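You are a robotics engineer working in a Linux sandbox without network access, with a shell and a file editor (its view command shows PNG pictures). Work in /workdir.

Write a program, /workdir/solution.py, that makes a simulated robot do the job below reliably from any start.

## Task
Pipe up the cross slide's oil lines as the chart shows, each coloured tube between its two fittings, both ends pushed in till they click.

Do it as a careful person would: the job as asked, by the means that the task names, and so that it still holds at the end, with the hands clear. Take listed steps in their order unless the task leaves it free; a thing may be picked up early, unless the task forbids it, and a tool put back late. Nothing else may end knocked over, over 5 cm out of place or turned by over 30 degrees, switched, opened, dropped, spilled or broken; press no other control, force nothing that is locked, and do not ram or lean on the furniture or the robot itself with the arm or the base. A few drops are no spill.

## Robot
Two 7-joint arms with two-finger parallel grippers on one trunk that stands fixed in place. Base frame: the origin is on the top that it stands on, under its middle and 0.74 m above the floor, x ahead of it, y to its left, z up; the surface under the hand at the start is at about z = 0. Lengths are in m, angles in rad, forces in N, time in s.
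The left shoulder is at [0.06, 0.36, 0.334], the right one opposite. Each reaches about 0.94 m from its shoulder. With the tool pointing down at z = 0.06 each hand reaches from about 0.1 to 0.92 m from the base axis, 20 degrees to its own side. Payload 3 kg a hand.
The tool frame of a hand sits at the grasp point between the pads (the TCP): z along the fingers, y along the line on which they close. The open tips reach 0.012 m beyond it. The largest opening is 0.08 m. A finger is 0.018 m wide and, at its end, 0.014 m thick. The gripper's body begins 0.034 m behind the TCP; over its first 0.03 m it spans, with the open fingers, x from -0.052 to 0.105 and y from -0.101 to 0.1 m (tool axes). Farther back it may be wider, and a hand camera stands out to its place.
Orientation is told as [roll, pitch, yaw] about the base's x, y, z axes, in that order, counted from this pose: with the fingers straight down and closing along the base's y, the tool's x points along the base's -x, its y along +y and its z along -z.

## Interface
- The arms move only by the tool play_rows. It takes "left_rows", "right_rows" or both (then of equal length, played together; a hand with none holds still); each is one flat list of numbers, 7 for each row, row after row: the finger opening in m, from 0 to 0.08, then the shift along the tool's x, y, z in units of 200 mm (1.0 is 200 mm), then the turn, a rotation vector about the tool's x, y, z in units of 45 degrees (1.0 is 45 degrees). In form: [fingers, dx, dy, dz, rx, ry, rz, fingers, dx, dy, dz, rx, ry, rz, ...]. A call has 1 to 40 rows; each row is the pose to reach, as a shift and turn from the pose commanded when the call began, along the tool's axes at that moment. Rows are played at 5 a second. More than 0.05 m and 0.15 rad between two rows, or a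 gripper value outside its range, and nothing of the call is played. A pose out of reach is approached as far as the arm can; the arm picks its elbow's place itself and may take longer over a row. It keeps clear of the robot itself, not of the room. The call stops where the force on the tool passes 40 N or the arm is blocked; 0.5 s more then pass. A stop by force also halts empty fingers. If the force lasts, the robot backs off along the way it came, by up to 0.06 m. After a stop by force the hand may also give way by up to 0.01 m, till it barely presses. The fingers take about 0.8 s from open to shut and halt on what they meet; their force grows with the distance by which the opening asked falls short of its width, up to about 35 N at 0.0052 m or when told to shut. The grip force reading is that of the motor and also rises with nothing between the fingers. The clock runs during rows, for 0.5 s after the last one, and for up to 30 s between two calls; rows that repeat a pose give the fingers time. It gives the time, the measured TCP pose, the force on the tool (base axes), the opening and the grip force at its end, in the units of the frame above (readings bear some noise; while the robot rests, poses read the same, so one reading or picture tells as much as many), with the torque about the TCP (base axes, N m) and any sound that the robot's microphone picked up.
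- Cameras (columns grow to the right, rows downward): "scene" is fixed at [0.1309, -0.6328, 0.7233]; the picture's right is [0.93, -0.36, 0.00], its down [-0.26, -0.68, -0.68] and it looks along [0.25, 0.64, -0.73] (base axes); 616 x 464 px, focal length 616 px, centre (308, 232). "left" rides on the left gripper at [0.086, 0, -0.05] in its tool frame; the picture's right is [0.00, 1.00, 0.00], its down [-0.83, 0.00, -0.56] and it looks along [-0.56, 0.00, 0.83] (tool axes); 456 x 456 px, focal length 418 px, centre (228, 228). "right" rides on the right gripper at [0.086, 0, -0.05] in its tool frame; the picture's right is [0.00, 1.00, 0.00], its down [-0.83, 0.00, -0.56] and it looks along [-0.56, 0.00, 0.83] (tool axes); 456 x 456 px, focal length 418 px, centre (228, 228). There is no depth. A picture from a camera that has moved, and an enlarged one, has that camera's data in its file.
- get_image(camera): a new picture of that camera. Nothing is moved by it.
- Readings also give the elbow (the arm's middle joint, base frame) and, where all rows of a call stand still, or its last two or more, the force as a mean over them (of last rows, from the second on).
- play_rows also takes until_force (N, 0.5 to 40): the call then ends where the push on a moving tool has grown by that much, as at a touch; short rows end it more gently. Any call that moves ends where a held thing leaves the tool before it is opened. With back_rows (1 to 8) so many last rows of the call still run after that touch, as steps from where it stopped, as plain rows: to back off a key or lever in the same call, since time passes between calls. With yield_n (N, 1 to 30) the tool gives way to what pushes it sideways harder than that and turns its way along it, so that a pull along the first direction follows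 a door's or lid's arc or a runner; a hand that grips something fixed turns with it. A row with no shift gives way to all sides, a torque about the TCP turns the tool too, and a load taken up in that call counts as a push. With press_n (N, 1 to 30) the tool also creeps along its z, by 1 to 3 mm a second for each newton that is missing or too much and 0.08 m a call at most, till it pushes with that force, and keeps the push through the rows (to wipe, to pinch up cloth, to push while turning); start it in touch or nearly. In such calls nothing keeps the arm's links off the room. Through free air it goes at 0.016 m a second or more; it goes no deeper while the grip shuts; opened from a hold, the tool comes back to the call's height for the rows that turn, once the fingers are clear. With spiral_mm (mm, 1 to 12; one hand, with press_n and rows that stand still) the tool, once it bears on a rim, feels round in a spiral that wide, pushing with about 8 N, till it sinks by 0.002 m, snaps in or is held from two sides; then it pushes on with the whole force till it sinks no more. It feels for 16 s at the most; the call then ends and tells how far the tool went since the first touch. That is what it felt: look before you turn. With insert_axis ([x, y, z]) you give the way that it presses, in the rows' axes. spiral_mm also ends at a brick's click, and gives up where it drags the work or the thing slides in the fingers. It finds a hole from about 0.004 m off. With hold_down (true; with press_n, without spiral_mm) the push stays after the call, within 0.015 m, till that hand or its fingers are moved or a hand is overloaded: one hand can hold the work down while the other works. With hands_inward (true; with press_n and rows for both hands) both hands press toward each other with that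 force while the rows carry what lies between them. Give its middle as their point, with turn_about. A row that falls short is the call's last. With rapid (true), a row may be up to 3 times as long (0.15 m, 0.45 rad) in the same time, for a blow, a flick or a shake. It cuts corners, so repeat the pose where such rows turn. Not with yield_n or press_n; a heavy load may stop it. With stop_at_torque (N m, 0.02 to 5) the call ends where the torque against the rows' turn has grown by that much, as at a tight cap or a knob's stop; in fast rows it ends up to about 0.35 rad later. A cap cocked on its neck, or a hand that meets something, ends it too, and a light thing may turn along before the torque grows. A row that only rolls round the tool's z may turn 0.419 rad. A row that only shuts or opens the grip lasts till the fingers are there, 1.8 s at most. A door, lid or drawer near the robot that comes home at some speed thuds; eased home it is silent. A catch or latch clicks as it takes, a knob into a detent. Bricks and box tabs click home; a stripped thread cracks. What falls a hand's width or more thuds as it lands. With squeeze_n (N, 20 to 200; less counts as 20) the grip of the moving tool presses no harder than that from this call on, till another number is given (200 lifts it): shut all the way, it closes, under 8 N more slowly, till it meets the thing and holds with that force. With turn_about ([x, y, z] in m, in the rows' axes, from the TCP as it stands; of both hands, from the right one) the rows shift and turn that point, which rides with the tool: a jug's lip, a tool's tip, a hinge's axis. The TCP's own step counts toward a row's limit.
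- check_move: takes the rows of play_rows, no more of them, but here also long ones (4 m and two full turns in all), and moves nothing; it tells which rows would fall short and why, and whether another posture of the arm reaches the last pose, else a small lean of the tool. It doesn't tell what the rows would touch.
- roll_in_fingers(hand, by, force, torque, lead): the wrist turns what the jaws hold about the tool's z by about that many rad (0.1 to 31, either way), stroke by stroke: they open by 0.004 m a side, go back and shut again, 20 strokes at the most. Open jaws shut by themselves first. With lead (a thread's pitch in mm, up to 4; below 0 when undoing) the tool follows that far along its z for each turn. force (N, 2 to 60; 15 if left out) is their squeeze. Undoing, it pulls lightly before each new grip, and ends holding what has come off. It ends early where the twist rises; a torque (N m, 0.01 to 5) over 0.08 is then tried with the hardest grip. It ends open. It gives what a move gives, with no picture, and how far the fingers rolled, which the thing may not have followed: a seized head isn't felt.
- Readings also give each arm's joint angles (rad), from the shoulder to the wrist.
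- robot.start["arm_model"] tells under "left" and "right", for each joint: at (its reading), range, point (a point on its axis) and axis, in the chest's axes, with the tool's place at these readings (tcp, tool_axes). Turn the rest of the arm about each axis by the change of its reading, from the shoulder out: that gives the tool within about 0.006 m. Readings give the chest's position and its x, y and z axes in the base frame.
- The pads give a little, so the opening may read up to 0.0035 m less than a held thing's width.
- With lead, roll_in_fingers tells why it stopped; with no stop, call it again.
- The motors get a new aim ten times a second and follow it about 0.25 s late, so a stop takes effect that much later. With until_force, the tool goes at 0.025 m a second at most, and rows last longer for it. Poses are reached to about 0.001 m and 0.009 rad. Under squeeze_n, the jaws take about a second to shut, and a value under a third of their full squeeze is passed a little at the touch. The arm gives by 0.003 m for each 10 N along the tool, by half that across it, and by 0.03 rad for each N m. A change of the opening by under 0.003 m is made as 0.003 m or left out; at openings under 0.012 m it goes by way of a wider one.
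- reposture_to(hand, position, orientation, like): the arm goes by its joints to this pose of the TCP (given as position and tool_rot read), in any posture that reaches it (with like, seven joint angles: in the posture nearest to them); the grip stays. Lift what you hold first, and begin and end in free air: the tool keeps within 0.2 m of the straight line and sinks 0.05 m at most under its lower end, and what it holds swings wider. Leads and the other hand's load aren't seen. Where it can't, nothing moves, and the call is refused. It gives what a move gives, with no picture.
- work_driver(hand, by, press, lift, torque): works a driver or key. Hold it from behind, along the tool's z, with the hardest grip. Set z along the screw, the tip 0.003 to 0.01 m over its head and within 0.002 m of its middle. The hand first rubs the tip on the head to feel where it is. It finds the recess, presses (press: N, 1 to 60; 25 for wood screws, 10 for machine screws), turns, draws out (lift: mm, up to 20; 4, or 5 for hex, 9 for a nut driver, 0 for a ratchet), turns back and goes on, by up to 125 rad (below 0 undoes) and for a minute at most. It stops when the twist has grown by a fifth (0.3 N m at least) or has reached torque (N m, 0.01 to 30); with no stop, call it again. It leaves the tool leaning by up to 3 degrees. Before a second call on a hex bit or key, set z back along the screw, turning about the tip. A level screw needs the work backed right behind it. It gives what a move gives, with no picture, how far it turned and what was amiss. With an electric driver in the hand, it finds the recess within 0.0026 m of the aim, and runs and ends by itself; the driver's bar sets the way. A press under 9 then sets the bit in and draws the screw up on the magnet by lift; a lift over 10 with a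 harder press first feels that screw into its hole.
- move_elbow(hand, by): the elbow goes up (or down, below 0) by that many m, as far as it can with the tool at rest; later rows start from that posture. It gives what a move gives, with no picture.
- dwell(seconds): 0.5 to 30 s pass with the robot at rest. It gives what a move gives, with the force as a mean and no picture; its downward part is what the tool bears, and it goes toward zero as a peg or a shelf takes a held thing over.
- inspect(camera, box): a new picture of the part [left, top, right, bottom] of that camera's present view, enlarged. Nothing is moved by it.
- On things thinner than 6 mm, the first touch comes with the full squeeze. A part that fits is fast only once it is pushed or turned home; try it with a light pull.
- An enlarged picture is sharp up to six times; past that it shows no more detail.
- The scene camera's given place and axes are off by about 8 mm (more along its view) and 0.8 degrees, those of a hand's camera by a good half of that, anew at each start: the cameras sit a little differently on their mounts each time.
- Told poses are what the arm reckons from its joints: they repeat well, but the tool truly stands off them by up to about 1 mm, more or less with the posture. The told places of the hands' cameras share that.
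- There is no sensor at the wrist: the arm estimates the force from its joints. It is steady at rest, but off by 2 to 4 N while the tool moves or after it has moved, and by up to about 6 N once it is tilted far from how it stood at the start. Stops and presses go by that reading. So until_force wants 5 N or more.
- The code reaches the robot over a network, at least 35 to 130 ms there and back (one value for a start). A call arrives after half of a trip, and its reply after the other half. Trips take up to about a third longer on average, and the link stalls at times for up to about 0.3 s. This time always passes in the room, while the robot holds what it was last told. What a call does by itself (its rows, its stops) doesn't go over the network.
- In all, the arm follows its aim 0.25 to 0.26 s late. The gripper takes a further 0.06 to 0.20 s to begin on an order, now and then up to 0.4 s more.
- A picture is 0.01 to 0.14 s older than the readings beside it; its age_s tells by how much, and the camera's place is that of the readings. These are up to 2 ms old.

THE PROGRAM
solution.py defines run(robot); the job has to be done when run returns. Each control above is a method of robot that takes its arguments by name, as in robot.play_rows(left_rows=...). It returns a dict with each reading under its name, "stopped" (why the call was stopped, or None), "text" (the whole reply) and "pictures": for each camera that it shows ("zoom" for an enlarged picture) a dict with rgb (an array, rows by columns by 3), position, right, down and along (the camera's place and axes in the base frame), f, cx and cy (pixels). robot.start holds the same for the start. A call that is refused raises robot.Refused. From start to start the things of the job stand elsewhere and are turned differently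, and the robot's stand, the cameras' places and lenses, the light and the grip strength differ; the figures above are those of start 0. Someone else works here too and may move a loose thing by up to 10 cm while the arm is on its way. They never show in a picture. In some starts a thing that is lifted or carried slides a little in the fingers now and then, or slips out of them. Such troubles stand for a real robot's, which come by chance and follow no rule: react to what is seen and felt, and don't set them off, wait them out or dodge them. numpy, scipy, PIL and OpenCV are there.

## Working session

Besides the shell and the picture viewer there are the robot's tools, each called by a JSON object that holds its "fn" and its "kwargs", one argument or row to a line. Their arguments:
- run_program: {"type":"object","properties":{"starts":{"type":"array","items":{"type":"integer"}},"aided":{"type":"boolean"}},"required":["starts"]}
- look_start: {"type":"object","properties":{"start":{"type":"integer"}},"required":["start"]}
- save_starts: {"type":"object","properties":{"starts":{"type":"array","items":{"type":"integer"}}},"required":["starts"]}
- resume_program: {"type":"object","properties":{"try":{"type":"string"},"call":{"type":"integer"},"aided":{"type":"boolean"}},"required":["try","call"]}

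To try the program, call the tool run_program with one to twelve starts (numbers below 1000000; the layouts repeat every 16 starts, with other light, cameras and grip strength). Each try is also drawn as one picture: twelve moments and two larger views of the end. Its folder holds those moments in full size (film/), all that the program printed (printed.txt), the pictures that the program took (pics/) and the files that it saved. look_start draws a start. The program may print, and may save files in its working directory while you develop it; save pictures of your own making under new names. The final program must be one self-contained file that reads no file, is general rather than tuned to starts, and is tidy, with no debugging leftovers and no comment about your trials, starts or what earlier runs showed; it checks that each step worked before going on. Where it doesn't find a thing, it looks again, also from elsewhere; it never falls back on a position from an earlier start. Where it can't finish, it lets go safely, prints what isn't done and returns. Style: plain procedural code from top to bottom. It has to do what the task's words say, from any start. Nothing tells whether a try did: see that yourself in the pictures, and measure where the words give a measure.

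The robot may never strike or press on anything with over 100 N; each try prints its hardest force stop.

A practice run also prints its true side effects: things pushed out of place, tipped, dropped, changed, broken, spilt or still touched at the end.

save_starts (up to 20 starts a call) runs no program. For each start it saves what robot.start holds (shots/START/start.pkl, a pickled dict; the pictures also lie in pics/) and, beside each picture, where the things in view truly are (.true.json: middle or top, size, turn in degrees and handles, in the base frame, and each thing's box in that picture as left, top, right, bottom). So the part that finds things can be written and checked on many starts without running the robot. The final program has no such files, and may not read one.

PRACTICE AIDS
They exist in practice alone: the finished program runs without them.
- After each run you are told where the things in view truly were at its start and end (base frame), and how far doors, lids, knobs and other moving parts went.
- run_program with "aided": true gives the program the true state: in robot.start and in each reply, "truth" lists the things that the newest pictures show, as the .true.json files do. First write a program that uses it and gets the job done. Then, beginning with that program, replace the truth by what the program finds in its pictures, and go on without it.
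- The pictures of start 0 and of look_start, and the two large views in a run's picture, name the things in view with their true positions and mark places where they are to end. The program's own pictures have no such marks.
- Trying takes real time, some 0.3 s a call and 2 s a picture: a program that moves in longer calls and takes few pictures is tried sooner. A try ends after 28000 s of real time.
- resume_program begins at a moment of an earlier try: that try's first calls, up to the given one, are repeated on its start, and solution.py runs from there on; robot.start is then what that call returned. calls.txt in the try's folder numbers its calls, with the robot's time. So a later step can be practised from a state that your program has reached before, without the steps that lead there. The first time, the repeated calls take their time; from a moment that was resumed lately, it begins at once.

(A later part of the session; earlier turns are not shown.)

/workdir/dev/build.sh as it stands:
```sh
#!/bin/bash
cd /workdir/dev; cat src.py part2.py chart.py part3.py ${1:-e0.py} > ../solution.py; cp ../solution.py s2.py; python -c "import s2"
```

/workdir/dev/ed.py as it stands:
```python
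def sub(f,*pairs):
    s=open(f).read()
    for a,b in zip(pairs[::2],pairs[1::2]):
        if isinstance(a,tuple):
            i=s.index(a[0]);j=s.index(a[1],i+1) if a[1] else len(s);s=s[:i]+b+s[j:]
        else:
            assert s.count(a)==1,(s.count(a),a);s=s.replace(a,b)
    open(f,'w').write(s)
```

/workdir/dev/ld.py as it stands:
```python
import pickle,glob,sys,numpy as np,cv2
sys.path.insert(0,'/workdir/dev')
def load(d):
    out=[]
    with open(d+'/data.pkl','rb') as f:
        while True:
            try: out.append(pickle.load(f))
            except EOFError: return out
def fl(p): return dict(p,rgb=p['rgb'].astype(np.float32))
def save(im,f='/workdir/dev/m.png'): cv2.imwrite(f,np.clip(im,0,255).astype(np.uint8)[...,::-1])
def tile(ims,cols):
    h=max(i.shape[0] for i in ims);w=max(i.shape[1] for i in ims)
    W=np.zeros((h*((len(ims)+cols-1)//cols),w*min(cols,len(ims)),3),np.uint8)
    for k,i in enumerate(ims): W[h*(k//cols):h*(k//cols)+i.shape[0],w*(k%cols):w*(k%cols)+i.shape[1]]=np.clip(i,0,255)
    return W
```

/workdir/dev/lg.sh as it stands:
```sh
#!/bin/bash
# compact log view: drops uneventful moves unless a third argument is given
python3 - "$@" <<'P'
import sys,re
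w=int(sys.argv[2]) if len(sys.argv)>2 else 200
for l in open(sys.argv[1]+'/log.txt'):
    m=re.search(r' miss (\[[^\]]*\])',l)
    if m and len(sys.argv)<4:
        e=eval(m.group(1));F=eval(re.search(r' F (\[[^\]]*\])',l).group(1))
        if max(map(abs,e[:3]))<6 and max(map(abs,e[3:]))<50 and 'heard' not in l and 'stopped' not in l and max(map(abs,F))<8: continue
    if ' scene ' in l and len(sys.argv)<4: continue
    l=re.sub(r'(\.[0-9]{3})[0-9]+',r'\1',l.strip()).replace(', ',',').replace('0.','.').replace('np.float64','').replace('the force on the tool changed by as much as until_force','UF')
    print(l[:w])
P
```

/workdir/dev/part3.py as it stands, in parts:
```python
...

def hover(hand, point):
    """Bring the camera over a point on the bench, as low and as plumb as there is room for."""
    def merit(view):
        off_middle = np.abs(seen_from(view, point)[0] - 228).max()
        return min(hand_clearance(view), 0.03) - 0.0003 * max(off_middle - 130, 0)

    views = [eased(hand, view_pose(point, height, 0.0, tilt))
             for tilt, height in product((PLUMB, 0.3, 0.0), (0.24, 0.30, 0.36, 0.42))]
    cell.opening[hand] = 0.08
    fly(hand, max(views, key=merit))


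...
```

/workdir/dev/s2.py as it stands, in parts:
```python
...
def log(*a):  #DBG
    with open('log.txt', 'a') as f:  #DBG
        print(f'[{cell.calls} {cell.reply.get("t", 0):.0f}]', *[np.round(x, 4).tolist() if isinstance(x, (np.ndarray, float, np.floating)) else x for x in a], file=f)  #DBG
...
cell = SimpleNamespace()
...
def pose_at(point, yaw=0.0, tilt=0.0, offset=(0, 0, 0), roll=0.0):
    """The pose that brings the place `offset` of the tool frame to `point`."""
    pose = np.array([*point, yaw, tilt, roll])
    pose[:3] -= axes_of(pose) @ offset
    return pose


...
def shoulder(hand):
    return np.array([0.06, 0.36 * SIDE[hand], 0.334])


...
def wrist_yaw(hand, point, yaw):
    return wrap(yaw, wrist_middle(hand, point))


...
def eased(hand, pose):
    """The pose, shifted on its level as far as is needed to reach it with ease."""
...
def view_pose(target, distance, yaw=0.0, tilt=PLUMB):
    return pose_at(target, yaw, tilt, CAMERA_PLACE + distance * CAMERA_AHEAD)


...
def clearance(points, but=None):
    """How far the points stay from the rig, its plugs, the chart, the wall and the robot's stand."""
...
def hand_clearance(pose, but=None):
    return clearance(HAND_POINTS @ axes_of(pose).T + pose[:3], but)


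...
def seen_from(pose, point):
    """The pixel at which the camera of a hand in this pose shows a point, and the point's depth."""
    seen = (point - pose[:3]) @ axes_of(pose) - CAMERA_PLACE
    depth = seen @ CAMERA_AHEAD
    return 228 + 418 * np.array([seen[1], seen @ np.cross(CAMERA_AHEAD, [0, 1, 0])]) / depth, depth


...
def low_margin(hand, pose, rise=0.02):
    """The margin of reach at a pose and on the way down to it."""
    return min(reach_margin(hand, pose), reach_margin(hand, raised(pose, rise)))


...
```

View /workdir/dev/m.png

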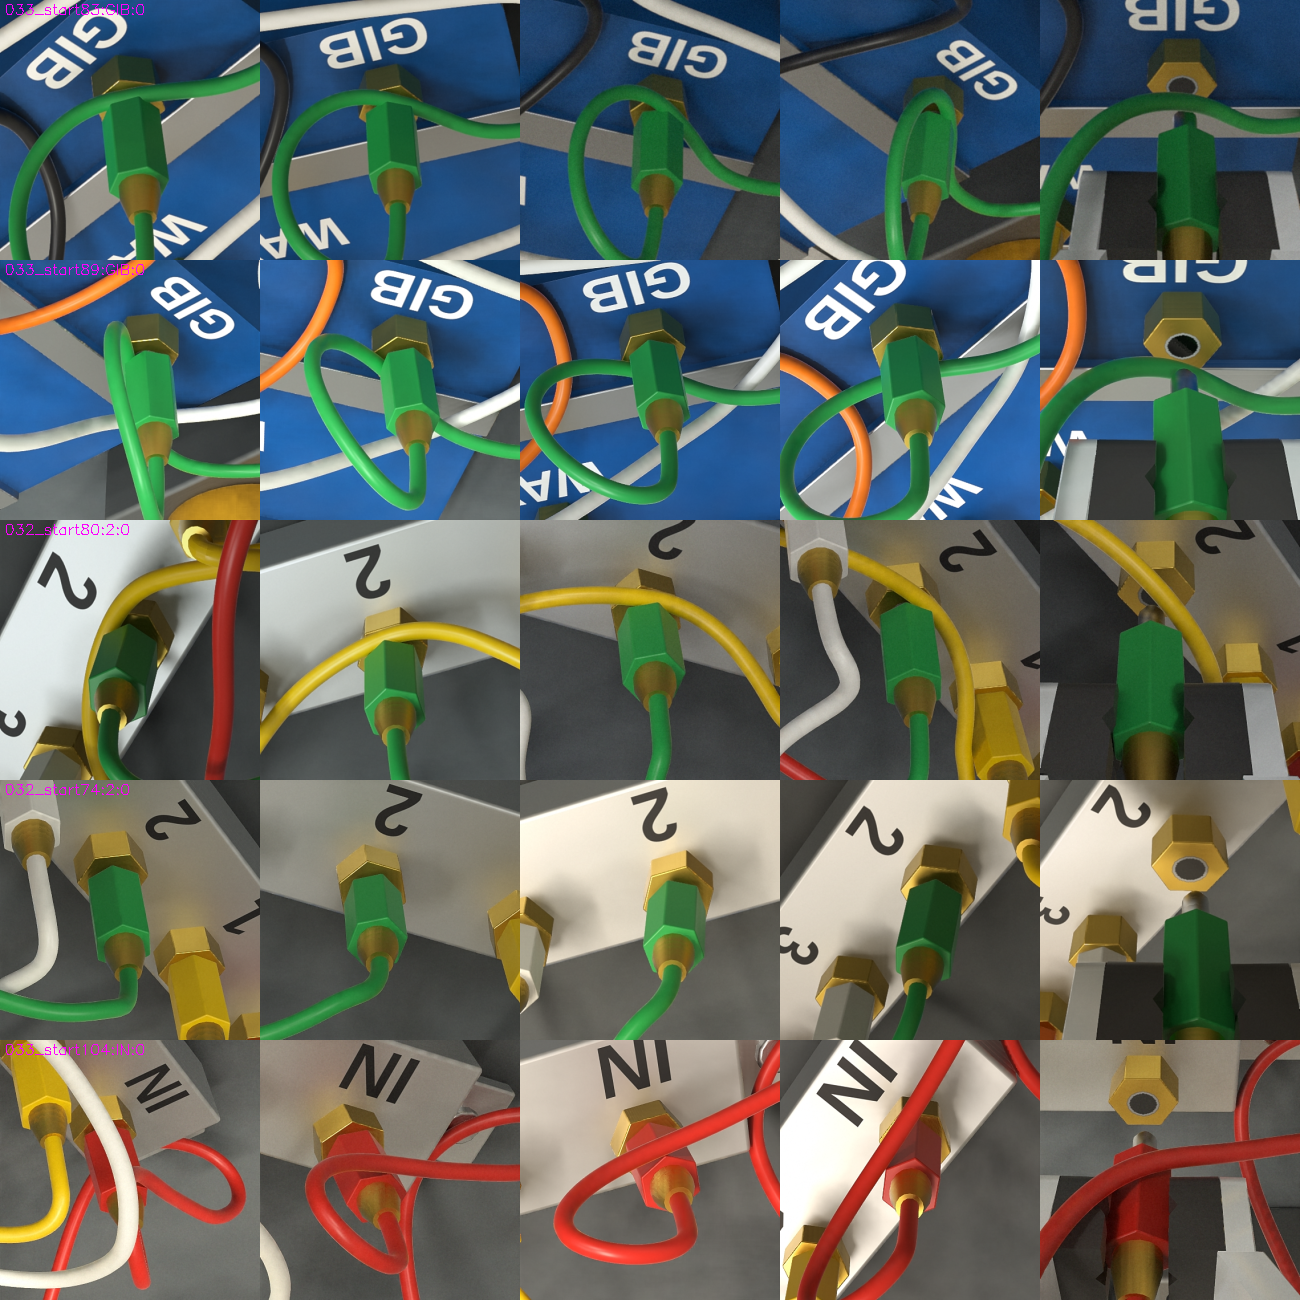

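```bash
cd /workdir/dev; cat > t35.py <<'E'
import glob,re,numpy as np
rows=[]
for d in sorted(glob.glob('../runs/03[0-3]_start*')):
    last={}
    for l in open(d+'/log.txt'):
        m=re.search(r'PRESS (\w+) (\S+) (\[.*\]) (\[[^\]]*\]) (\S+)',l)
        if m and 'snap' in m[3]: last[m[1]]=(float(m[2]),eval(m[4]),m[3][:45],float(m[5]))
        if ' CHECK ' in l:
            for n,s,h in re.findall(r'(\w+):([\d.]+)/([-\d.]+)',l):
                if n in last and float(s)>.19:
                    rows.append((d[-11:],n,float(h),*last.pop(n)))
z=np.array([r[4][2] for r in rows]);h=np.array([r[2] for r in rows])
print(len(rows),np.percentile(z[h<1.2],[0,1,5,25,50,75,95,99,100]))
for r in rows:
    if r[2]>1.2 or r[4][2]>1.0: print(r)
E
python3 t35.py
```

```text
582 [-4.7   -2.628 -1.9   -0.7   -0.1    0.7    2.1    3.728  5.6  ]
('030_start48', '1', 0.0, 0.3, [-0.3, -1.9, 1.2], "['the right : [-0.0004, -0.0017, -0.009]', 'h", 0.011)
('030_start48', 'OUT', 0.0, 1.2, [-0.2, -0.1, 2.1], "['the right : [-0.0002, -0.0001, -0.0085]', '", 0.011)
('030_start48', 'SCREW', 0.0, -1.0, [0.8, -0.2, 1.6], "['the right : [0.0004, -0.0004, -0.0069]', 'h", 0.0126)
('030_start49', '5', 0.5, -0.1, [-0.4, -0.3, 1.9], "['the left : [-0.0005, 0.0003, -0.0076]', 'he", 0.0112)
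('030_start49', '4', -0.5, 1.2, [0.0, 0.1, 1.1], "['the right : [0.0003, -0.0003, -0.0077]', 'h", 0.0112)
('030_start51', 'OUT', 0.5, 1.0, [-0.3, -0.0, 3.1], "['the left : [-0.0001, 0.0005, -0.0072]', 'he", 0.0112)
('030_start51', 'WAY', 0.5, -1.1, [0.1, 0.0, 2.0], "['the left : [-0.0004, 0.0004, -0.0069]', 'he", 0.0112)
('030_start51', 'GIB', 0.0, -0.8, [-0.4, -0.3, 1.7], "['the right : [-0.0004, -0.0007, -0.007]', 'h", 0.0126)
('030_start52', '5', 0.5, -0.4, [-0.2, 1.3, 1.2], "['the right : [0.0, 0.0004, -0.0071]', 'heard", 0.0111)
('030_start52', '2', 0.0, 0.3, [-0.5, 0.5, 1.4], "['the left : [-0.0003, 0.0004, -0.0072]', 'he", 0.0111)
('030_start53', 'GIB', 0.0, 4.1, [4.5, 0.4, 5.0], "['the right : [0.0046, -0.0003, -0.0088]', 'h", 0.0122)
('030_start55', 'NUT', 0.0, 0.5, [-0.2, 0.7, 1.1], "['the left : [0.0, 0.0004, -0.0071]', 'heard:", 0.0109)
('030_start57', 'NUT', 0.0, -0.4, [0.8, -0.3, 1.3], "['the left : [0.0005, 0.0004, -0.0073]', 'hea", 0.0112)
('030_start58', 'STOP', 0.0, 0.6, [2.0, 0.1, 1.6], "['the left : [0.0012, 0.0, -0.0072]', 'heard:", 0.0113)
('030_start58', 'GIB', 0.0, -0.4, [1.0, 0.2, 1.3], "['the right : [0.0003, 0.0, -0.0071]', 'heard", 0.0113)
('030_start59', 'OUT', 0.0, 1.4, [0.6, 0.1, 3.5], "['the right : [-0.0001, 0.0002, -0.0071]', 'h", 0.0112)
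('030_start60', '4', 0.0, 0.4, [-0.8, 0.0, 1.6], "['the right : [-0.0004, -0.0004, -0.0069]', '", 0.0111)
('030_start60', 'IN', -0.5, -1.2, [0.9, 0.6, 1.6], "['the right : [0.0007, 0.0001, -0.0073]', 'he", 0.0124)
('030_start62', '4', 0.0, 2.9, [-0.1, 0.8, 3.8], "['the right : [-0.0001, -0.0003, -0.0078]', '", 0.011)
('030_start62', '1', 0.0, 0.9, [0.4, 2.0, 2.0], "['the right : [0.0006, 0.0005, -0.0068]', 'he", 0.011)
('030_start62', 'NUT', 0.0, -1.4, [1.1, 0.5, 1.3], "['the left : [0.0, 0.0005, -0.0073]', 'heard:", 0.011)
('030_start62', '2', 0.0, -0.0, [-0.2, 0.6, 2.8], "['the right : [-0.0002, 0.0002, -0.007]', 'he", 0.011)
('030_start63', '5', 0.5, -1.6, [1.3, 1.8, 1.1], "['the right : [0.0009, 0.0008, -0.0074]', 'he", 0.0112)
('030_start63', 'SCREW', 0.0, 0.2, [-0.5, -0.4, 3.0], "['the left : [-0.0006, 0.0001, -0.0069]', 'he", 0.0112)
('030_start63', 'OUT', 0.0, 2.0, [-1.4, 0.6, 3.4], "['the left : [-0.0006, 0.0009, -0.0074]', 'he", 0.0125)
('030_start63', '4', 0.0, -1.4, [0.2, -0.0, 1.1], "['the left : [-0.0005, 0.0003, -0.0067]', 'he", 0.0112)
('031_start64', '5', 0.5, 1.6, [0.6, 0.2, 1.4], "['the right : [0.0005, -0.0003, -0.0102]', 'h", 0.0111)
('031_start66', '2', 0.0, -1.6, [0.3, 1.4, 1.2], "['the right : [0.0003, 0.0004, -0.0073]', 'he", 0.0109)
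('031_start68', 'SCREW', 0.0, -0.9, [0.2, 0.1, 1.4], "['the left : [-0.0002, 0.0002, -0.0072]', 'he", 0.0113)
('031_start68', 'NUT', 1.5, -2.4, [-0.5, 0.9, 1.0], "['the left : [0.0004, 0.0013, -0.0056]', 'hea", 0.0113)
('031_start68', 'GIB', 1.5, 0.2, [0.0, -0.4, 1.7], "['the right : [-0.0007, -0.0001, -0.0064]', '", 0.0113)
('031_start69', '1', 0.0, 0.1, [-0.8, -0.8, 1.1], "['the left : [-0.0001, -0.0001, -0.0075]', 'h", 0.011)
('031_start69', 'GIB', 0.0, 1.0, [-1.4, -1.5, 1.3], "['the left : [-0.0022, -0.0017, -0.0098]', 'h", 0.0123)
('031_start69', 'STOP', 0.0, -1.3, [1.5, -0.3, 1.1], "['the left : [0.0004, 0.0003, -0.0066]', 'hea", 0.0125)
('031_start69', 'NUT', 0.0, -1.0, [1.4, -0.1, 1.9], "['the left : [0.0011, 0.0, -0.0069]', 'heard:", 0.0122)
('031_start70', 'OUT', 0.0, 1.2, [-1.4, 0.0, 1.8], "['the left : [-0.0005, 0.0004, -0.0084]', 'he", 0.0113)
('031_start70', '5', 0.0, 1.3, [-0.8, -0.2, 1.9], "['the right : [-0.0012, -0.0004, -0.0091]', '", 0.0113)
('031_start70', '3', 0.0, 1.0, [-0.4, 0.5, 2.5], "['the right : [0.0, 0.0002, -0.0074]', 'heard", 0.0113)
('031_start71', 'WAY', -0.5, -1.5, [0.3, 0.1, 1.6], "['the left : [0.0001, 0.0004, -0.0071]', 'hea", 0.0125)
('031_start72', 'WAY', 2.0, -3.4, [-0.9, -0.2, -2.1], "['the right : [-0.0012, 0.0, -0.0088]', 'hear", 0.0114)
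('031_start75', '2', 0.0, 0.0, [0.6, 1.2, 1.8], "['the right : [0.0005, 0.0005, -0.008]', 'hea", 0.0112)
('031_start77', '2', 0.0, 0.4, [0.4, -1.3, 1.7], "['the left : [0.0002, -0.0006, -0.0071]', 'he", 0.0112)
('031_start77', 'NUT', 0.0, 0.4, [0.0, 0.3, 2.6], "['the left : [-0.0003, 0.0009, -0.0069]', 'he", 0.0112)
('031_start78', 'IN', 0.0, -1.6, [1.2, -1.2, 1.1], "['the right : [0.0008, -0.0018, -0.0074]', 'h", 0.0113)
('031_start78', '2', -0.5, 0.8, [2.4, 1.8, 1.1], "['the right : [0.0025, 0.0014, -0.0095]', 'he", 0.011)
('031_start79', 'OUT', 0.0, 3.4, [-1.2, -0.0, 4.5], "['the left : [-0.001, 0.0005, -0.007]', 'hear", 0.011)
('032_start67', '1', 0.0, 3.3, [-0.1, 1.5, 4.6], "['the right : [0.0001, 0.0004, -0.0071]', 'he", 0.0123)
('032_start67', 'IN', 0.0, 0.7, [2.2, 0.5, 1.2], "['the right : [0.0018, 0.0001, -0.0093]', 'he", 0.011)
('032_start74', 'STOP', 0.0, -0.9, [-0.7, -0.3, 1.8], "['the left : [-0.0005, 0.0001, -0.0068]', 'he", 0.0112)
('032_start74', '2', 2.5, 0.3, [-0.6, -0.6, 1.0], "['the left : [-0.0004, 0.0001, -0.0074]', 'he", 0.0112)
('032_start76', 'SCREW', 0.0, 1.3, [0.4, -0.1, 2.9], "['the left : [-0.0002, 0.0005, -0.007]', 'hea", 0.0126)
('032_start80', 'OUT', 0.0, -1.0, [1.3, -0.0, 1.4], "['the right : [0.0009, 0.0001, -0.0077]', 'he", 0.0111)
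('032_start80', 'IN', -0.5, 3.7, [-0.0, 0.9, 5.6], "['the right : [-0.0002, 0.0001, -0.0067]', 'h", 0.0124)
('032_start80', '2', 3.0, 1.1, [1.0, 1.0, 5.0], "['the right : [0.0011, 0.0006, -0.0048]', 'he", 0.0111)
('032_start82', 'IN', 1.5, -2.8, [1.7, 0.2, 1.0], "['the right : [0.0008, 0.0, -0.0049]', 'heard", 0.0115)
('032_start84', '4', 0.5, -0.1, [1.3, 0.6, 2.0], "['the left : [0.0008, 0.001, -0.0074]', 'hear", 0.0112)
('032_start85', '1', 0.0, 2.1, [-1.1, -0.5, 3.2], "['the left : [-0.0001, 0.0, -0.0075]', 'heard", 0.0112)
('032_start85', 'GIB', 0.5, -0.3, [-0.2, 0.5, 2.4], "['the left : [-0.0008, 0.0007, -0.0066]', 'he", 0.0125)
('032_start85', '4', 0.0, 2.7, [-1.2, -1.7, 3.2], "['the right : [-0.0019, -0.0012, -0.0095]', '", 0.0112)
('032_start87', '4', -0.5, 0.1, [0.8, 0.5, 1.7], "['the right : [0.0007, 0.0001, -0.0077]', 'he", 0.0127)
('032_start87', '1', 0.0, -0.6, [2.0, 0.4, 1.3], "['the right : [0.0019, -0.0005, -0.0084]', 'h", 0.0113)
('032_start87', '2', 0.0, -1.0, [0.4, -0.2, 1.2], "['the right : [-0.0004, -0.0005, -0.0065]', '", 0.0113)
('032_start87', 'NUT', 0.0, -0.7, [0.4, 0.0, 1.8], "['the right : [0.0, 0.0001, -0.0071]', 'heard", 0.0113)
('032_start88', 'OUT', 0.0, 0.6, [-1.2, 0.0, 2.6], "['the left : [-0.0011, 0.0003, -0.0075]', 'he", 0.0109)
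('032_start88', '2', 0.0, 1.2, [-0.6, -0.3, 1.3], "['the right : [-0.0007, -0.0006, -0.0096]', '", 0.0112)
('032_start91', '5', 0.0, 1.6, [-0.4, 0.3, 1.5], "['the right : [-0.0005, -0.0004, -0.0082]', '", 0.0111)
('032_start94', '5', 0.5, -1.3, [0.0, -0.3, 1.3], "['the right : [0.0003, -0.0002, -0.0069]', 'h", 0.0112)
('032_start94', 'SCREW', 0.0, -0.5, [0.9, -0.3, 1.4], "['the right : [0.0008, -0.0003, -0.0074]', 'h", 0.0112)
('032_start94', '4', 0.0, -0.3, [0.6, 0.4, 1.9], "['the right : [0.0006, 0.0001, -0.0073]', 'he", 0.0112)
('032_start94', '3', 0.0, 1.0, [-0.4, -0.7, 1.4], "['the right : [0.0001, -0.0001, -0.0072]', 'h", 0.0112)
('33_start103', 'WAY', 0.0, -0.0, [0.6, 0.9, 2.0], "['the left : [0.0002, 0.0011, -0.007]', 'hear", 0.0126)
('33_start103', '5', 0.5, -1.7, [0.7, 1.4, 1.2], "['the right : [0.0004, 0.0007, -0.0066]', 'he", 0.0111)
('33_start104', 'OUT', 0.0, 1.9, [-1.1, 0.1, 2.9], "['the left : [-0.0011, -0.0002, -0.0089]', 'h", 0.0108)
('33_start104', 'IN', 1.5, -3.5, [-0.3, -0.4, -2.2], "['the right : [0.0003, -0.0003, -0.0068]', 'h", 0.0113)
('33_start104', '2', -0.5, 0.3, [-0.5, -0.6, 2.5], "['the right : [0.0, -0.0008, -0.0068]', 'hear", 0.011)
('033_start37', '5', 0.0, 1.0, [1.5, -0.2, 1.3], "['the left : [0.001, 0.0002, -0.0093]', 'hear", 0.0113)
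('033_start37', 'OUT', 0.0, 0.2, [1.3, -1.3, 1.5], "['the left : [0.0007, -0.0008, -0.0073]', 'he", 0.0113)
('033_start83', 'OUT', 0.0, 1.6, [-1.9, 1.0, 2.3], "['the left : [-0.002, 0.0004, -0.009]', 'hear", 0.011)
('033_start83', 'IN', 0.0, -0.2, [0.4, 0.1, 1.3], "['the right : [0.0003, -0.0003, -0.0066]', 'h", 0.0112)
('033_start83', 'WAY', 0.0, -1.4, [-0.9, -0.1, 1.4], "['the left : [-0.0002, 0.0004, -0.0069]', 'he", 0.0112)
('033_start83', 'GIB', 3.0, -1.6, [0.3, -0.1, 1.2], "['the right : [0.0007, -0.0002, -0.0049]', 'h", 0.0112)
('033_start83', 'NUT', 1.0, -1.9, [-0.5, 1.1, 1.2], "['the left : [-0.0005, 0.0012, -0.0069]', 'he", 0.0112)
('033_start86', '3', 0.0, 0.3, [-0.3, 0.6, 2.1], "['the right : [0.0, -0.0004, -0.0077]', 'hear", 0.0112)
('033_start89', '5', 1.0, 0.9, [-0.0, -0.7, 1.8], "['the right : [-0.001, -0.0011, -0.009]', 'he", 0.011)
('033_start89', 'STOP', 0.5, -0.1, [0.7, 0.0, 2.1], "['the left : [0.0004, 0.0, -0.0068]', 'heard:", 0.011)
('033_start89', 'WAY', 0.0, -0.3, [0.6, 0.1, 2.6], "['the right : [0.0004, -0.0008, -0.0073]', 'h", 0.0125)
('033_start89', '3', 0.0, 0.7, [-0.4, -0.2, 1.3], "['the right : [-0.0002, -0.0003, -0.0071]', '", 0.011)
('033_start89', 'NUT', 0.0, 0.3, [-0.1, 0.0, 2.5], "['the left : [0.0001, 0.0002, -0.0071]', 'hea", 0.011)
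('033_start89', '2', 0.0, 3.7, [-0.7, -0.7, 5.3], "['the left : [0.0001, 0.0, -0.0072]', 'heard:", 0.0107)
('033_start89', 'GIB', 2.5, -2.6, [-0.7, 0.5, 1.5], "['the right : [-0.0004, 0.0002, -0.0045]', 'h", 0.011)
('033_start90', 'WAY', 0.0, -1.2, [0.8, -0.0, 1.1], "['the right : [0.0005, -0.0001, -0.0068]', 'h", 0.0125)
('033_start92', 'SCREW', 0.0, 1.8, [-0.7, -0.5, 2.4], "['the left : [-0.001, -0.0009, -0.0094]', 'he", 0.0125)
('033_start92', '2', 0.0, -0.2, [0.5, 0.2, 2.3], "['the right : [0.0006, 0.0, -0.0066]', 'heard", 0.011)
('033_start93', 'GIB', 0.0, -1.5, [-0.3, 0.1, 1.1], "['the right : [-0.0001, -0.0006, -0.007]', 'h", 0.0113)
('033_start95', 'STOP', 0.5, 1.1, [-2.3, -0.4, 2.1], "['the left : [-0.0018, 0.0002, -0.009]', 'hea", 0.011)
('033_start95', 'OUT', 0.0, 3.0, [-0.1, -0.3, 3.7], "['the left : [-0.0002, 0.0004, -0.0072]', 'he", 0.0107)
('033_start95', 'OUT', 0.0, 1.2, [-0.5, -0.3, 3.2], "['the left : [-0.0002, 0.0004, -0.0073]', 'he", 0.0122)
('033_start95', '2', -0.5, -0.9, [1.5, 1.1, 2.6], "['the left : [0.0008, 0.0009, -0.006]', 'hear", 0.0125)
('033_start96', 'NUT', 0.0, -0.7, [0.3, -0.1, 1.5], "['the left : [-0.0001, 0.0005, -0.007]', 'hea", 0.0114)
```

```bash
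cd /workdir/dev; cat >> t35.py <<'E'
print('-----')
for r in sorted(rows,key=lambda r:-float(re.findall(r'-?0\.\d+',r[5].split(']')[0])[-1]) if 'the ' in r[5][:8] and len(re.findall(r'-?0\.\d+',r[5].split(']')[0]))>0 else 1)[:22]: print(r)
E
python3 t35.py | sed -n '/-----/,$p'; grep -h "first touch" ../runs/033_start83/calls.txt | head -2 | cut -c1-300
```

```text
-----
('033_start89', 'GIB', 2.5, -2.6, [-0.7, 0.5, 1.5], "['the right : [-0.0004, 0.0002, -0.0045]', 'h", 0.011)
('032_start80', '2', 3.0, 1.1, [1.0, 1.0, 5.0], "['the right : [0.0011, 0.0006, -0.0048]', 'he", 0.0111)
('032_start82', 'IN', 1.5, -2.8, [1.7, 0.2, 1.0], "['the right : [0.0008, 0.0, -0.0049]', 'heard", 0.0115)
('033_start83', 'GIB', 3.0, -1.6, [0.3, -0.1, 1.2], "['the right : [0.0007, -0.0002, -0.0049]', 'h", 0.0112)
('031_start68', 'NUT', 1.5, -2.4, [-0.5, 0.9, 1.0], "['the left : [0.0004, 0.0013, -0.0056]', 'hea", 0.0113)
('030_start52', 'STOP', 1.0, -2.4, [1.0, 0.5, 0.8], "['the left : [0.0001, 0.0, -0.0057]', 'heard:", 0.0111)
('033_start95', '2', -0.5, -0.9, [1.5, 1.1, 2.6], "['the left : [0.0008, 0.0009, -0.006]', 'hear", 0.0125)
('033_start96', '1', 0.5, -4.2, [0.9, -0.7, -3.6], "['the right : [-0.0002, -0.001, -0.006]', 'he", 0.0115)
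('031_start71', 'NUT', 0.0, -2.0, [0.3, -0.7, 1.0], "['the left : [-0.0004, 0.0, -0.0063]', 'heard", 0.0125)
('031_start68', 'GIB', 1.5, 0.2, [0.0, -0.4, 1.7], "['the right : [-0.0007, -0.0001, -0.0064]', '", 0.0113)
('33_start104', 'STOP', 0.0, -3.5, [1.0, 0.2, -3.0], "['the right : [0.0003, 0.0, -0.0064]', 'heard", 0.0113)
('033_start86', 'NUT', 0.0, -1.0, [0.8, 0.3, 0.2], "['the left : [0.0006, 0.0001, -0.0064]', 'hea", 0.0112)
('033_start95', '4', 0.0, -2.3, [-0.4, 0.1, 0.0], "['the right : [-0.0001, -0.0003, -0.0064]', '", 0.0124)
('030_start52', 'GIB', 0.0, -1.8, [0.7, 0.4, 0.8], "['the left : [0.0008, 0.0005, -0.0065]', 'hea", 0.0126)
('030_start60', 'SCREW', 0.0, -2.7, [2.4, 0.5, -0.7], "['the right : [0.0018, -0.0001, -0.0065]', 'h", 0.0125)
('031_start70', 'STOP', 0.0, -3.3, [0.3, -0.1, -0.6], "['the right : [0.0002, -0.0001, -0.0065]', 'h", 0.0113)
('032_start87', 'IN', -0.5, -3.2, [0.2, 0.3, -0.5], "['the left : [-0.0003, -0.0001, -0.0065]', 'h", 0.0127)
('032_start87', '2', 0.0, -1.0, [0.4, -0.2, 1.2], "['the right : [-0.0004, -0.0005, -0.0065]', '", 0.0113)
('033_start89', 'GIB', 0.0, -0.7, [1.0, -0.3, 0.4], "['the right : [0.001, -0.0001, -0.0065]', 'he", 0.011)
('033_start96', 'GIB', 0.0, -1.7, [1.9, 0.2, 1.0], "['the left : [0.0012, 0.0002, -0.0065]', 'hea", 0.0128)
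('030_start57', '4', 0.0, -1.6, [1.1, 0.1, 0.9], "['the left : [0.0006, 0.0003, -0.0066]', 'hea", 0.0112)
('031_start66', '4', 0.5, -0.3, [-0.7, -0.5, 0.8], "['the right : [-0.0004, -0.0005, -0.0066]', '", 0.0109)
```

```bash
cd /workdir/dev; cat > t36.py <<'E'
import numpy as np, s2 as S
from itertools import product
S.cell.seated={}
def choose(hand,point):
    def merit(view):
        off_middle = np.abs(S.seen_from(view, point)[0] - 228).max()
        return min(S.hand_clearance(view), 0.03) - 0.0003 * max(off_middle - 130, 0)
    views = [S.eased(hand, S.view_pose(point, height, 0.0, tilt)) for tilt, height in product((S.PLUMB, 0.3, 0.0), (0.24, 0.30, 0.36, 0.42))]
    k=max(range(12),key=lambda k:merit(views[k])); return k,views[k],merit(views[k])
S.cell.rig=np.array([.32,.05,0,0])
for y in np.arange(0.62,-0.3,-0.04):
    print(f'{y:5.2f}',end=' ')
    for x in np.arange(0.1,0.62,0.04):
        p=np.array([x,y,.006]);k,v,m=choose('left',p)
        reach=max(S.low_margin('left',S.pose_at(p,S.wrist_yaw('left',p,a),t)) for a in (0,1.5,3,4.5) for t in (0,.7))>0 and S.clearance(p[None])>0
        print(f'{k:2d}/{v[0]:5.2f}/{m*1000:3.0f}' if reach else ' '*12,end='|')
    print()
E
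python3 t36.py
```

```text
 0.62  0/ 0.14/ 30| 0/ 0.18/ 30| 0/ 0.22/ 30| 0/ 0.26/ 30| 0/ 0.30/ 30| 0/ 0.34/ 30| 0/ 0.38/ 30| 0/ 0.42/ 30| 0/ 0.46/ 30| 0/ 0.50/ 30| 4/ 0.50/ 30| 4/ 0.54/ 30| 4/ 0.58/ 30|
 0.58  0/ 0.15/ 30| 0/ 0.18/ 30| 0/ 0.22/ 30| 0/ 0.26/ 30| 0/ 0.30/ 30| 0/ 0.34/ 30| 0/ 0.38/ 30| 0/ 0.42/ 30| 0/ 0.46/ 30| 0/ 0.50/ 30| 4/ 0.50/ 30| 4/ 0.54/ 30| 4/ 0.58/ 30|
 0.54  0/ 0.16/ 30| 0/ 0.18/ 30| 0/ 0.22/ 30| 0/ 0.26/ 30| 0/ 0.30/ 30| 0/ 0.34/ 30| 0/ 0.38/ 30| 0/ 0.42/ 30| 0/ 0.46/ 30| 0/ 0.50/ 30| 4/ 0.50/ 30| 4/ 0.54/ 30| 4/ 0.58/ 30|
 0.50  0/ 0.18/ 30| 0/ 0.20/ 30| 0/ 0.22/ 30| 0/ 0.26/ 30| 0/ 0.30/ 30| 0/ 0.34/ 30| 0/ 0.38/ 30| 0/ 0.42/ 30| 0/ 0.46/ 30| 0/ 0.50/ 30| 4/ 0.50/ 30| 4/ 0.54/ 30| 4/ 0.58/ 30|
 0.46             |            | 0/ 0.22/ 30| 0/ 0.26/ 30| 0/ 0.30/ 30| 0/ 0.34/ 30| 0/ 0.38/ 30| 0/ 0.42/ 30| 0/ 0.46/ 30| 0/ 0.50/ 30| 4/ 0.50/ 30| 4/ 0.54/ 30| 4/ 0.58/ 30|
 0.42             |            | 3/ 0.22/ 30| 0/ 0.26/ 30| 0/ 0.30/ 30| 0/ 0.34/ 30| 0/ 0.38/ 30| 0/ 0.42/ 30| 0/ 0.46/ 30| 0/ 0.50/ 30| 4/ 0.50/ 30| 4/ 0.54/ 30| 4/ 0.58/ 30|
 0.38             |            |11/-0.13/ 30| 0/ 0.26/ 30| 0/ 0.30/ 30| 0/ 0.34/ 30| 0/ 0.38/ 30| 0/ 0.42/ 30| 0/ 0.46/ 30| 1/ 0.50/ 30| 4/ 0.50/ 30| 4/ 0.54/ 30| 4/ 0.58/ 30|
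 0.34             |            |11/-0.13/ 30| 0/ 0.26/ 30| 0/ 0.30/ 30| 0/ 0.34/ 30| 0/ 0.38/ 30| 0/ 0.42/ 30| 0/ 0.46/ 30| 1/ 0.50/ 30| 4/ 0.50/ 30| 4/ 0.54/ 30| 5/ 0.56/ 30|
 0.30             |            | 3/ 0.22/ 30| 0/ 0.26/ 30| 0/ 0.30/ 30| 0/ 0.34/ 30| 0/ 0.38/ 30| 0/ 0.42/ 30| 0/ 0.46/ 30| 1/ 0.50/ 30| 4/ 0.50/ 30| 4/ 0.54/ 30| 5/ 0.56/ 30|
 0.26             |            | 0/ 0.22/ 30| 0/ 0.26/ 30| 0/ 0.30/ 30| 0/ 0.34/ 30| 0/ 0.38/ 30| 0/ 0.42/ 30| 0/ 0.46/ 30| 1/ 0.50/ 30| 4/ 0.50/ 30|            |            |
 0.22  0/ 0.18/ 30| 0/ 0.20/ 30| 0/ 0.22/ 30| 0/ 0.26/ 30| 0/ 0.30/ 30| 0/ 0.34/ 30| 0/ 0.38/ 30| 0/ 0.42/ 30| 1/ 0.46/ 30| 1/ 0.50/ 30| 5/ 0.48/ 30|            |            |
 0.18  0/ 0.16/ 30| 0/ 0.18/ 30| 0/ 0.22/ 30| 0/ 0.26/ 30| 0/ 0.30/ 30| 0/ 0.34/ 30| 0/ 0.38/ 30| 0/ 0.42/ 30|            |            |            |            |            |
 0.14  0/ 0.15/ 30| 0/ 0.18/ 30| 0/ 0.22/ 30| 0/ 0.26/ 30| 0/ 0.30/ 30|            | 0/ 0.38/ 30| 0/ 0.42/ 30| 1/ 0.46/ 30| 1/ 0.50/ 30| 5/ 0.48/ 30|            |            |
 0.10  0/ 0.14/ 30| 0/ 0.18/ 30| 0/ 0.22/ 30| 0/ 0.26/ 30| 0/ 0.30/ 30|            | 0/ 0.38/ 30| 0/ 0.42/ 30|            |            |            |            |            |
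 0.06  0/ 0.14/ 30| 0/ 0.18/ 30| 0/ 0.22/ 30| 0/ 0.26/ 30| 0/ 0.30/ 30|            | 0/ 0.38/ 30| 0/ 0.42/ 30|            |            |            |            |            |
 0.02  3/ 0.14/ 22| 0/ 0.18/ 30| 0/ 0.22/ 30| 0/ 0.26/ 30| 0/ 0.30/ 30|            | 0/ 0.38/ 30| 0/ 0.42/ 30|            |            |            |            |            |
-0.02  3/ 0.14/ 22| 0/ 0.18/ 30| 0/ 0.22/ 30| 0/ 0.26/ 30| 0/ 0.30/ 30|            | 0/ 0.38/ 30| 0/ 0.42/ 30|            |            |            |            |            |
-0.06  0/ 0.14/ 30| 0/ 0.18/ 30| 0/ 0.22/ 30| 0/ 0.26/ 30| 0/ 0.30/ 30|            | 0/ 0.38/ 30| 0/ 0.42/ 30|            |            |            |            |            |
-0.10  0/ 0.14/ 30| 0/ 0.18/ 30| 0/ 0.22/ 30| 0/ 0.26/ 30| 0/ 0.30/ 30| 0/ 0.34/ 30| 0/ 0.38/ 30| 0/ 0.42/ 30|            |            |            |            |            |
-0.14  0/ 0.14/ 30| 0/ 0.18/ 30| 0/ 0.22/ 30| 0/ 0.26/ 30| 0/ 0.30/ 30| 0/ 0.34/ 30| 0/ 0.38/ 30| 0/ 0.42/ 30| 0/ 0.46/ 30| 1/ 0.50/ 30| 1/ 0.52/ 30|            |            |
-0.18  4/ 0.13/ 30| 0/ 0.18/ 30| 0/ 0.22/ 30| 0/ 0.26/ 30| 0/ 0.30/ 30| 0/ 0.34/ 30| 0/ 0.38/ 30| 0/ 0.42/ 30| 0/ 0.46/ 30| 0/ 0.49/ 30| 1/ 0.51/ 30|            |            |
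-0.22  5/ 0.14/ 26| 0/ 0.18/ 30| 0/ 0.22/ 30| 0/ 0.26/ 30| 0/ 0.30/ 30| 0/ 0.34/ 30| 0/ 0.38/ 30| 0/ 0.42/ 30| 0/ 0.45/ 30| 0/ 0.47/ 30| 1/ 0.49/ 30|            |            |
-0.26             | 3/ 0.19/ 30| 0/ 0.22/ 30| 0/ 0.26/ 30| 0/ 0.30/ 30| 0/ 0.34/ 30| 0/ 0.38/ 30| 0/ 0.41/ 30| 0/ 0.43/ 30| 0/ 0.46/ 30| 1/ 0.47/ 30|            |            |
```

```bash
cd /workdir/dev; python3 - <<'E'
from ed import sub
sub('part3.py' if 'def hover' in open('part3.py').read() else 'part2.py',
"        return min(hand_clearance(view), 0.03) - 0.0003 * max(off_middle - 130, 0)\n",
"        behind_shoulder = view[0] < shoulder(hand)[0]\n        return min(hand_clearance(view), 0.03) - 0.0003 * max(off_middle - 130, 0) - behind_shoulder\n")
E
./build.sh; cat t23.py; for r in 031_start75 032_start91 033_start95; do ./lg.sh ../runs/$r 200 all | grep -m1 -B7 "heard: pop" | cut -c1-150; done
```

```text
from ld import *
L=load(sys.argv[1]); lo,hi=map(int,sys.argv[2].split('-'))
P=[e for e in L if lo<=e['call']<=hi and 'pic' in e]
print([(e['tag'],e['call']) for e in P])
save(tile([e['pic']['rgb'] for e in P],4))
[309 642] right to [.318,.149,.073,.0,.0] miss [0,0,-1,3,2,-1] q [1.08,.5,.02,2.13,-.02,.52,1.11] F [-.1,-1.7,.1] w .011
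[311 644] right to [.318,.149,.062,.0,.0] miss [0,0,2,-5,1,-2] q [1.08,.52,.02,2.13,-.01,.5,1.12] F [1.0,-.2,.9] w .011
[312 648] PRESS IN -2.4 ['the right : [-.000,.000,-.006]','heard: snap'] [-.9,.2,-1.3] .011
[313 649] right fingers .026 .026 .1 [1.6,.5,-.2]
[314 651] right to [.318,.15,.074,-.007,-.018] miss [0,0,0,0,0,0] q [1.1,.49,.0,2.14,-.03,.51,1.14] F [1.8,-1.5,-2.0] w .026
[315 652] right fingers .04 .040 .0 [1.9,-.9,-1.9]
[316 654] right to [.318,.15,.134,-.007,-.018] miss [1,1,-1,0,-1,6] q [1.1,.36,.01,2.15,-.03,.62,1.14] F [1.6,2.9,-6.9] w .040
[317 656] right to [.318,.15,.214,-.007,-.018] miss [0,0,1,0,3,-9] q [1.09,.21,.02,2.11,-.03,.82,1.13] F [.2,.9,-1.0] w .040  ['heard: pop']
[347 743] right to [.319,.149,.166,.0,.0] miss [0,-1,1,4,-2,1] q [1.02,.3,.08,2.14,-.04,.7,1.12] F [1.2,-1.6,1.1] w .012
[348 745] right to [.319,.149,.073,.0,.0] miss [-1,0,0,-5,7,-2] q [1.03,.5,.07,2.13,-.06,.52,1.14] F [1.3,-2.8,-1.0] w .012
[350 747] right to [.319,.149,.062,.0,.0] miss [0,0,1,5,0,2] q [1.03,.52,.07,2.13,-.07,.5,1.14] F [.7,-4.0,1.6] w .012
[351 751] PRESS IN -2.8 ['the right : [.0,.000,-.007]','heard: snap'] [-.4,.4,-.7] .012
[352 753] right fingers .026 .025 .0 [1.7,-3.2,-1.4]
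[353 754] right to [.318,.150,.075,.005,.0] miss [0,-1,0,0,0,0] q [1.03,.49,.07,2.13,-.06,.52,1.14] F [-.5,-1.4,-1.4] w .025
[354 756] right fingers .04 .039 .1 [-.2,-.9,-1.2]
[355 758] right to [.318,.150,.135,.005,.0] miss [0,1,1,0,0,2] q [1.02,.36,.08,2.14,-.05,.64,1.13] F [-1.5,-.3,-1.8] w .04  ['heard: pop']
[303 634] right to [.318,.249,.073,.0,.0] miss [-1,0,-1,4,2,0] q [1.3,.7,-.14,1.75,.14,.7,1.08] F [.2,.3,1.8] w .011
[305 636] right to [.318,.249,.062,.0,.0] miss [0,1,2,5,5,1] q [1.29,.72,-.13,1.74,.15,.69,1.08] F [-2.6,-.2,5.3] w .011
[306 640] PRESS IN -2.2 ['the right : [-.000,-.000,-.006]','heard: snap'] [-.9,.7,.0] .011
[307 642] right fingers .026 .026 .0 [.0,1.3,2.7]
[308 643] right to [.317,.250,.076,.004,-.002] miss [0,0,0,0,-1,0] q [1.3,.69,-.14,1.76,.14,.69,1.08] F [.7,.5,.4] w .026
[309 644] right fingers .04 .04 .1 [1.0,1.0,.3]
[310 647] right to [.317,.250,.136,.004,-.002] miss [0,0,-2,0,-3,5] q [1.3,.59,-.14,1.78,.12,.78,1.1] F [.9,1.3,-6.4] w .039
[311 648] right to [.317,.250,.216,.004,-.002] miss [0,0,2,0,4,0] q [1.3,.46,-.15,1.74,.09,.95,1.11] F [-.2,.5,1.9] w .04  ['heard: pop']Traceback (most recent call last):
  File "<stdin>", line 10, in <module>
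BrokenPipeError: [Errno 32] Broken pipe
Traceback (most recent call last):
  File "<stdin>", line 10, in <module>
BrokenPipeError: [Errno 32] Broken pipe
Traceback (most recent call last):
  File "<stdin>", line 10, in <module>
BrokenPipeError: [Errno 32] Broken pipe
```

```bash
cd /workdir/dev; cat > t37.py <<'E'
from ld import *
import glob,re,cv2
out=[]
for d in sorted(glob.glob('../runs/03[1-3]_start*')):
    L=load(d)
    H=[e for e in L if e['tag']=='hover' and e['fitting']=='IN']
    if not H: continue
    e=H[0];t=open(d+'/log.txt').read()
    i=t.find('PRESS IN');seg=t[i:].split('\n')[:7]
    F=[eval(m) for l in seg for m in re.findall(r' F (\[[^\]]*\])',l)]
    hand=re.search(r'\] (\w+) fingers',' '.join(seg)+'] x fingers')[1][0]
    im=cv2.resize(e['pic']['rgb'],(210,210),interpolation=cv2.INTER_AREA).copy()
    cv2.putText(im,d.split('start')[1]+hand+(' POP' if 'pop' in ' '.join(seg) else '')+f' {min(f[2] for f in F):.0f}',(3,15),0,.55,(0,255,255),2);out.append(im)
while len(out)%6: out.append(out[0]*0)
cv2.imwrite('m.png',np.concatenate([np.concatenate(out[i:i+6],1) for i in range(0,len(out),6)])[...,::-1])
E
python3 t37.py
```

```text
(no output)
```

View /workdir/dev/m.png

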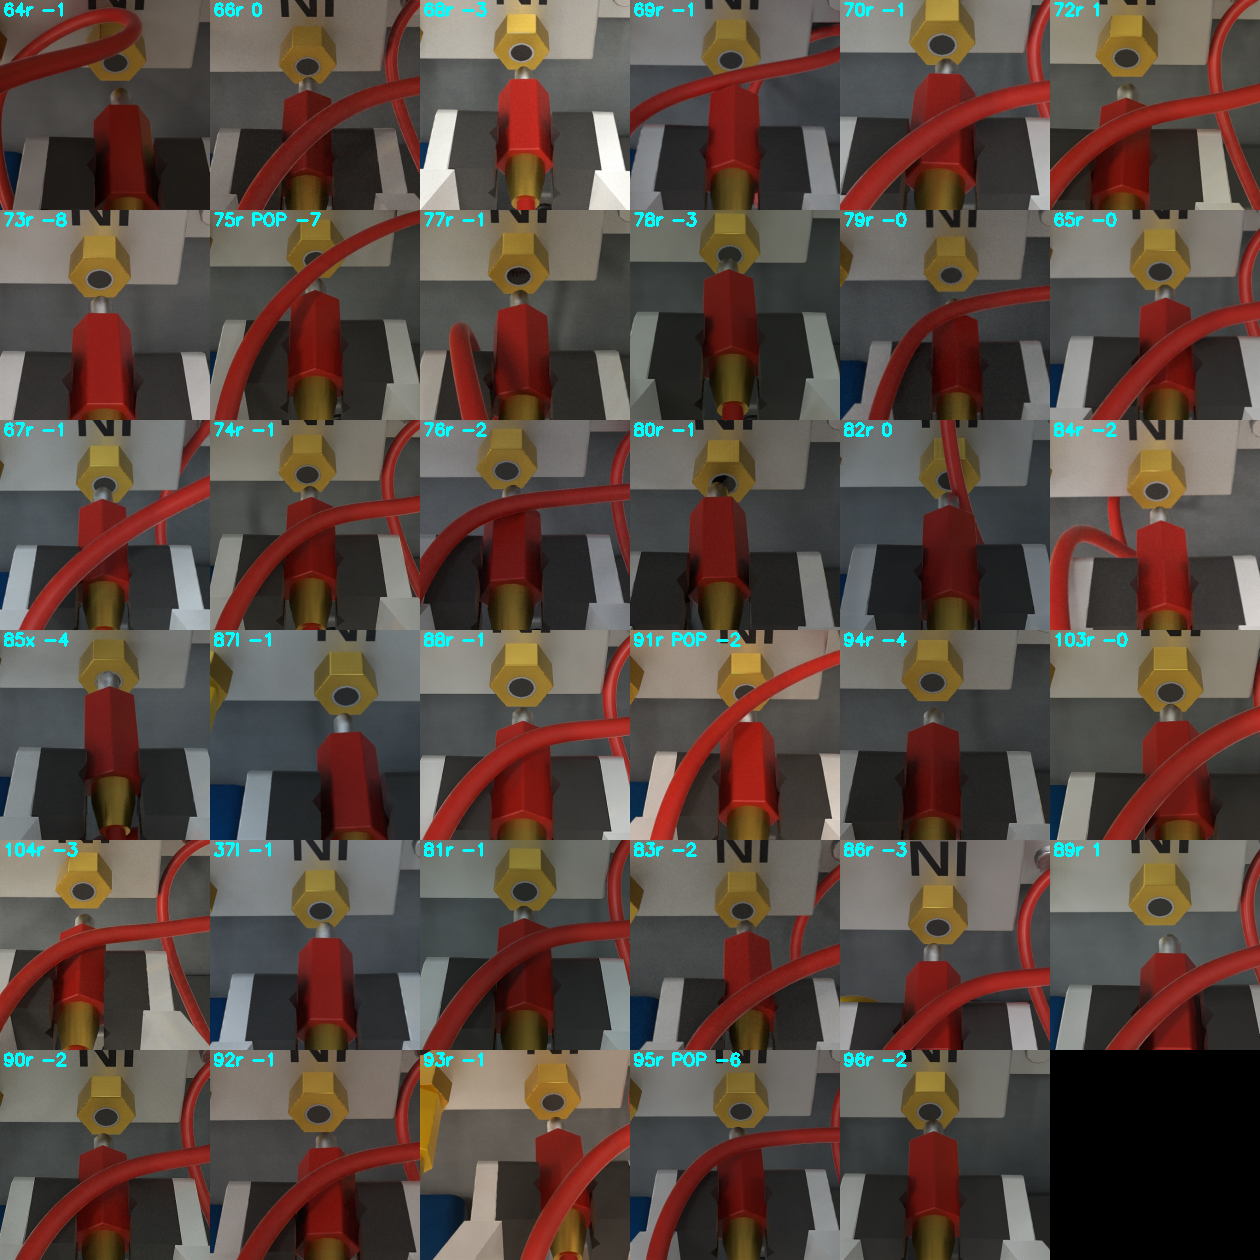

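```bash
cd /workdir/dev; cat mkres.py; echo ----; cat r4.py; echo ----; sed -n '303,312p' ../runs/033_start95/calls.txt | cut -c1-160; ./lg.sh ../runs/033_start95 300 | grep -m1 rig; head -3 ../runs/033_start95/calls.txt | cut -c1-200
```

```text
import sys,subprocess,re
from ld import *
D={}
for name in sys.argv[2:]:
    run,call=name.split(':'); call=int(call)
    e=[e for e in load('/workdir/runs/'+run) if e['tag']=='rig'][0]
    t=[float(l.split()[1]) for l in open(f'/workdir/runs/{run}/calls.txt') if l.split()[0]==str(call)][0]
    seats={};colour=None;last=None
    for l in open(f'/workdir/runs/{run}/log.txt'):
        if int(l[1:].split()[0])>call: break
        if '=====' in l: colour=l.split()[3]
        m=re.search(r'\] (left|right) to (\[[^\]]*\])',l)
        if m: last=(m[1],eval(m[2])[3])
        if ' PRESS ' in l and 'snap' in l: seats[l.split()[3]]=(colour,*last)
    D[t]=dict(run=run,call=call,rig=e['rig'].tolist(),mount={h: v.tolist() for h, v in e['mount'].items()},seats=seats)
head=f'''

LIMIT = 99999
STATES = {D}
def restore(robot):
    begin(robot)
    s = STATES[min(STATES, key=lambda t: abs(t - robot.start['t']))]
    cell.calls = s['call']
    cell.rig = np.array(s['rig'])
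    cell.mount = {{h: np.array(v) for h, v in s['mount'].items()}}
    cell.seated = {{n: SimpleNamespace(colour=c, hand=h, yaw=y, lift=0.0, misses=0, pushed_again=False) for n, (c, h, y) in s['seats'].items()}}
    cell.lines = {{'red': ('OUT', 'IN'), 'yellow': ('1', 'WAY'), 'green': ('2', 'GIB'), 'white': ('3', 'NUT'), 'orange': ('4', 'STOP'), 'black': ('5', 'SCREW')}}
    cell.partner = {{a: b for ends in cell.lines.values() for a, b in (ends, ends[::-1])}}
    cell.places = {{c: cell.rig[:3] for c in COLOURS}}
    cell.colour = 'red'
    return s['run']
def truth(colour, hand):
    r = cell.robot.get_image(camera=hand)
    return [t['centre'] for t in r.get('truth', []) if t['name'] == colour + ' tube end']
'''
open('er.py','w').write(head+open(sys.argv[1]).read())
subprocess.run(['./build.sh','er.py'])
print(D)
----
def run(robot):
    restore(robot)
    cell.busy = 'left'; cell.opening['left'] = 0.07
    for n in range(3):
        high = check_seats()
        if not high: break
        for fitting in high:
            cell.seated[fitting].pushed_again = True
            push_home(fitting)
    stand_clear()
----
303 634.4 s play_rows
304 634.5 s inspect
305 636.4 s play_rows
306 640.2 s play_rows
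307 641.5 s play_rows
308 642.9 s play_rows
309 644.3 s play_rows
310 646.6 s play_rows
311 648.4 s play_rows
312 648.4 s get_image
[21 36] rig [.318,.149,-.0,.002] mount [-3.7,.5,-1.2,1.9,9.8,-2.5,-3.2,-1.1,-9.6,-7.7,7.7,1.9] [10,12,12,10,12,12,9,12] rms .495
1 2.4 s play_rows
2 6.1 s play_rows
3 9.5 s play_rowsTraceback (most recent call last):
  File "<stdin>", line 10, in <module>
BrokenPipeError: [Errno 32] Broken pipe
```

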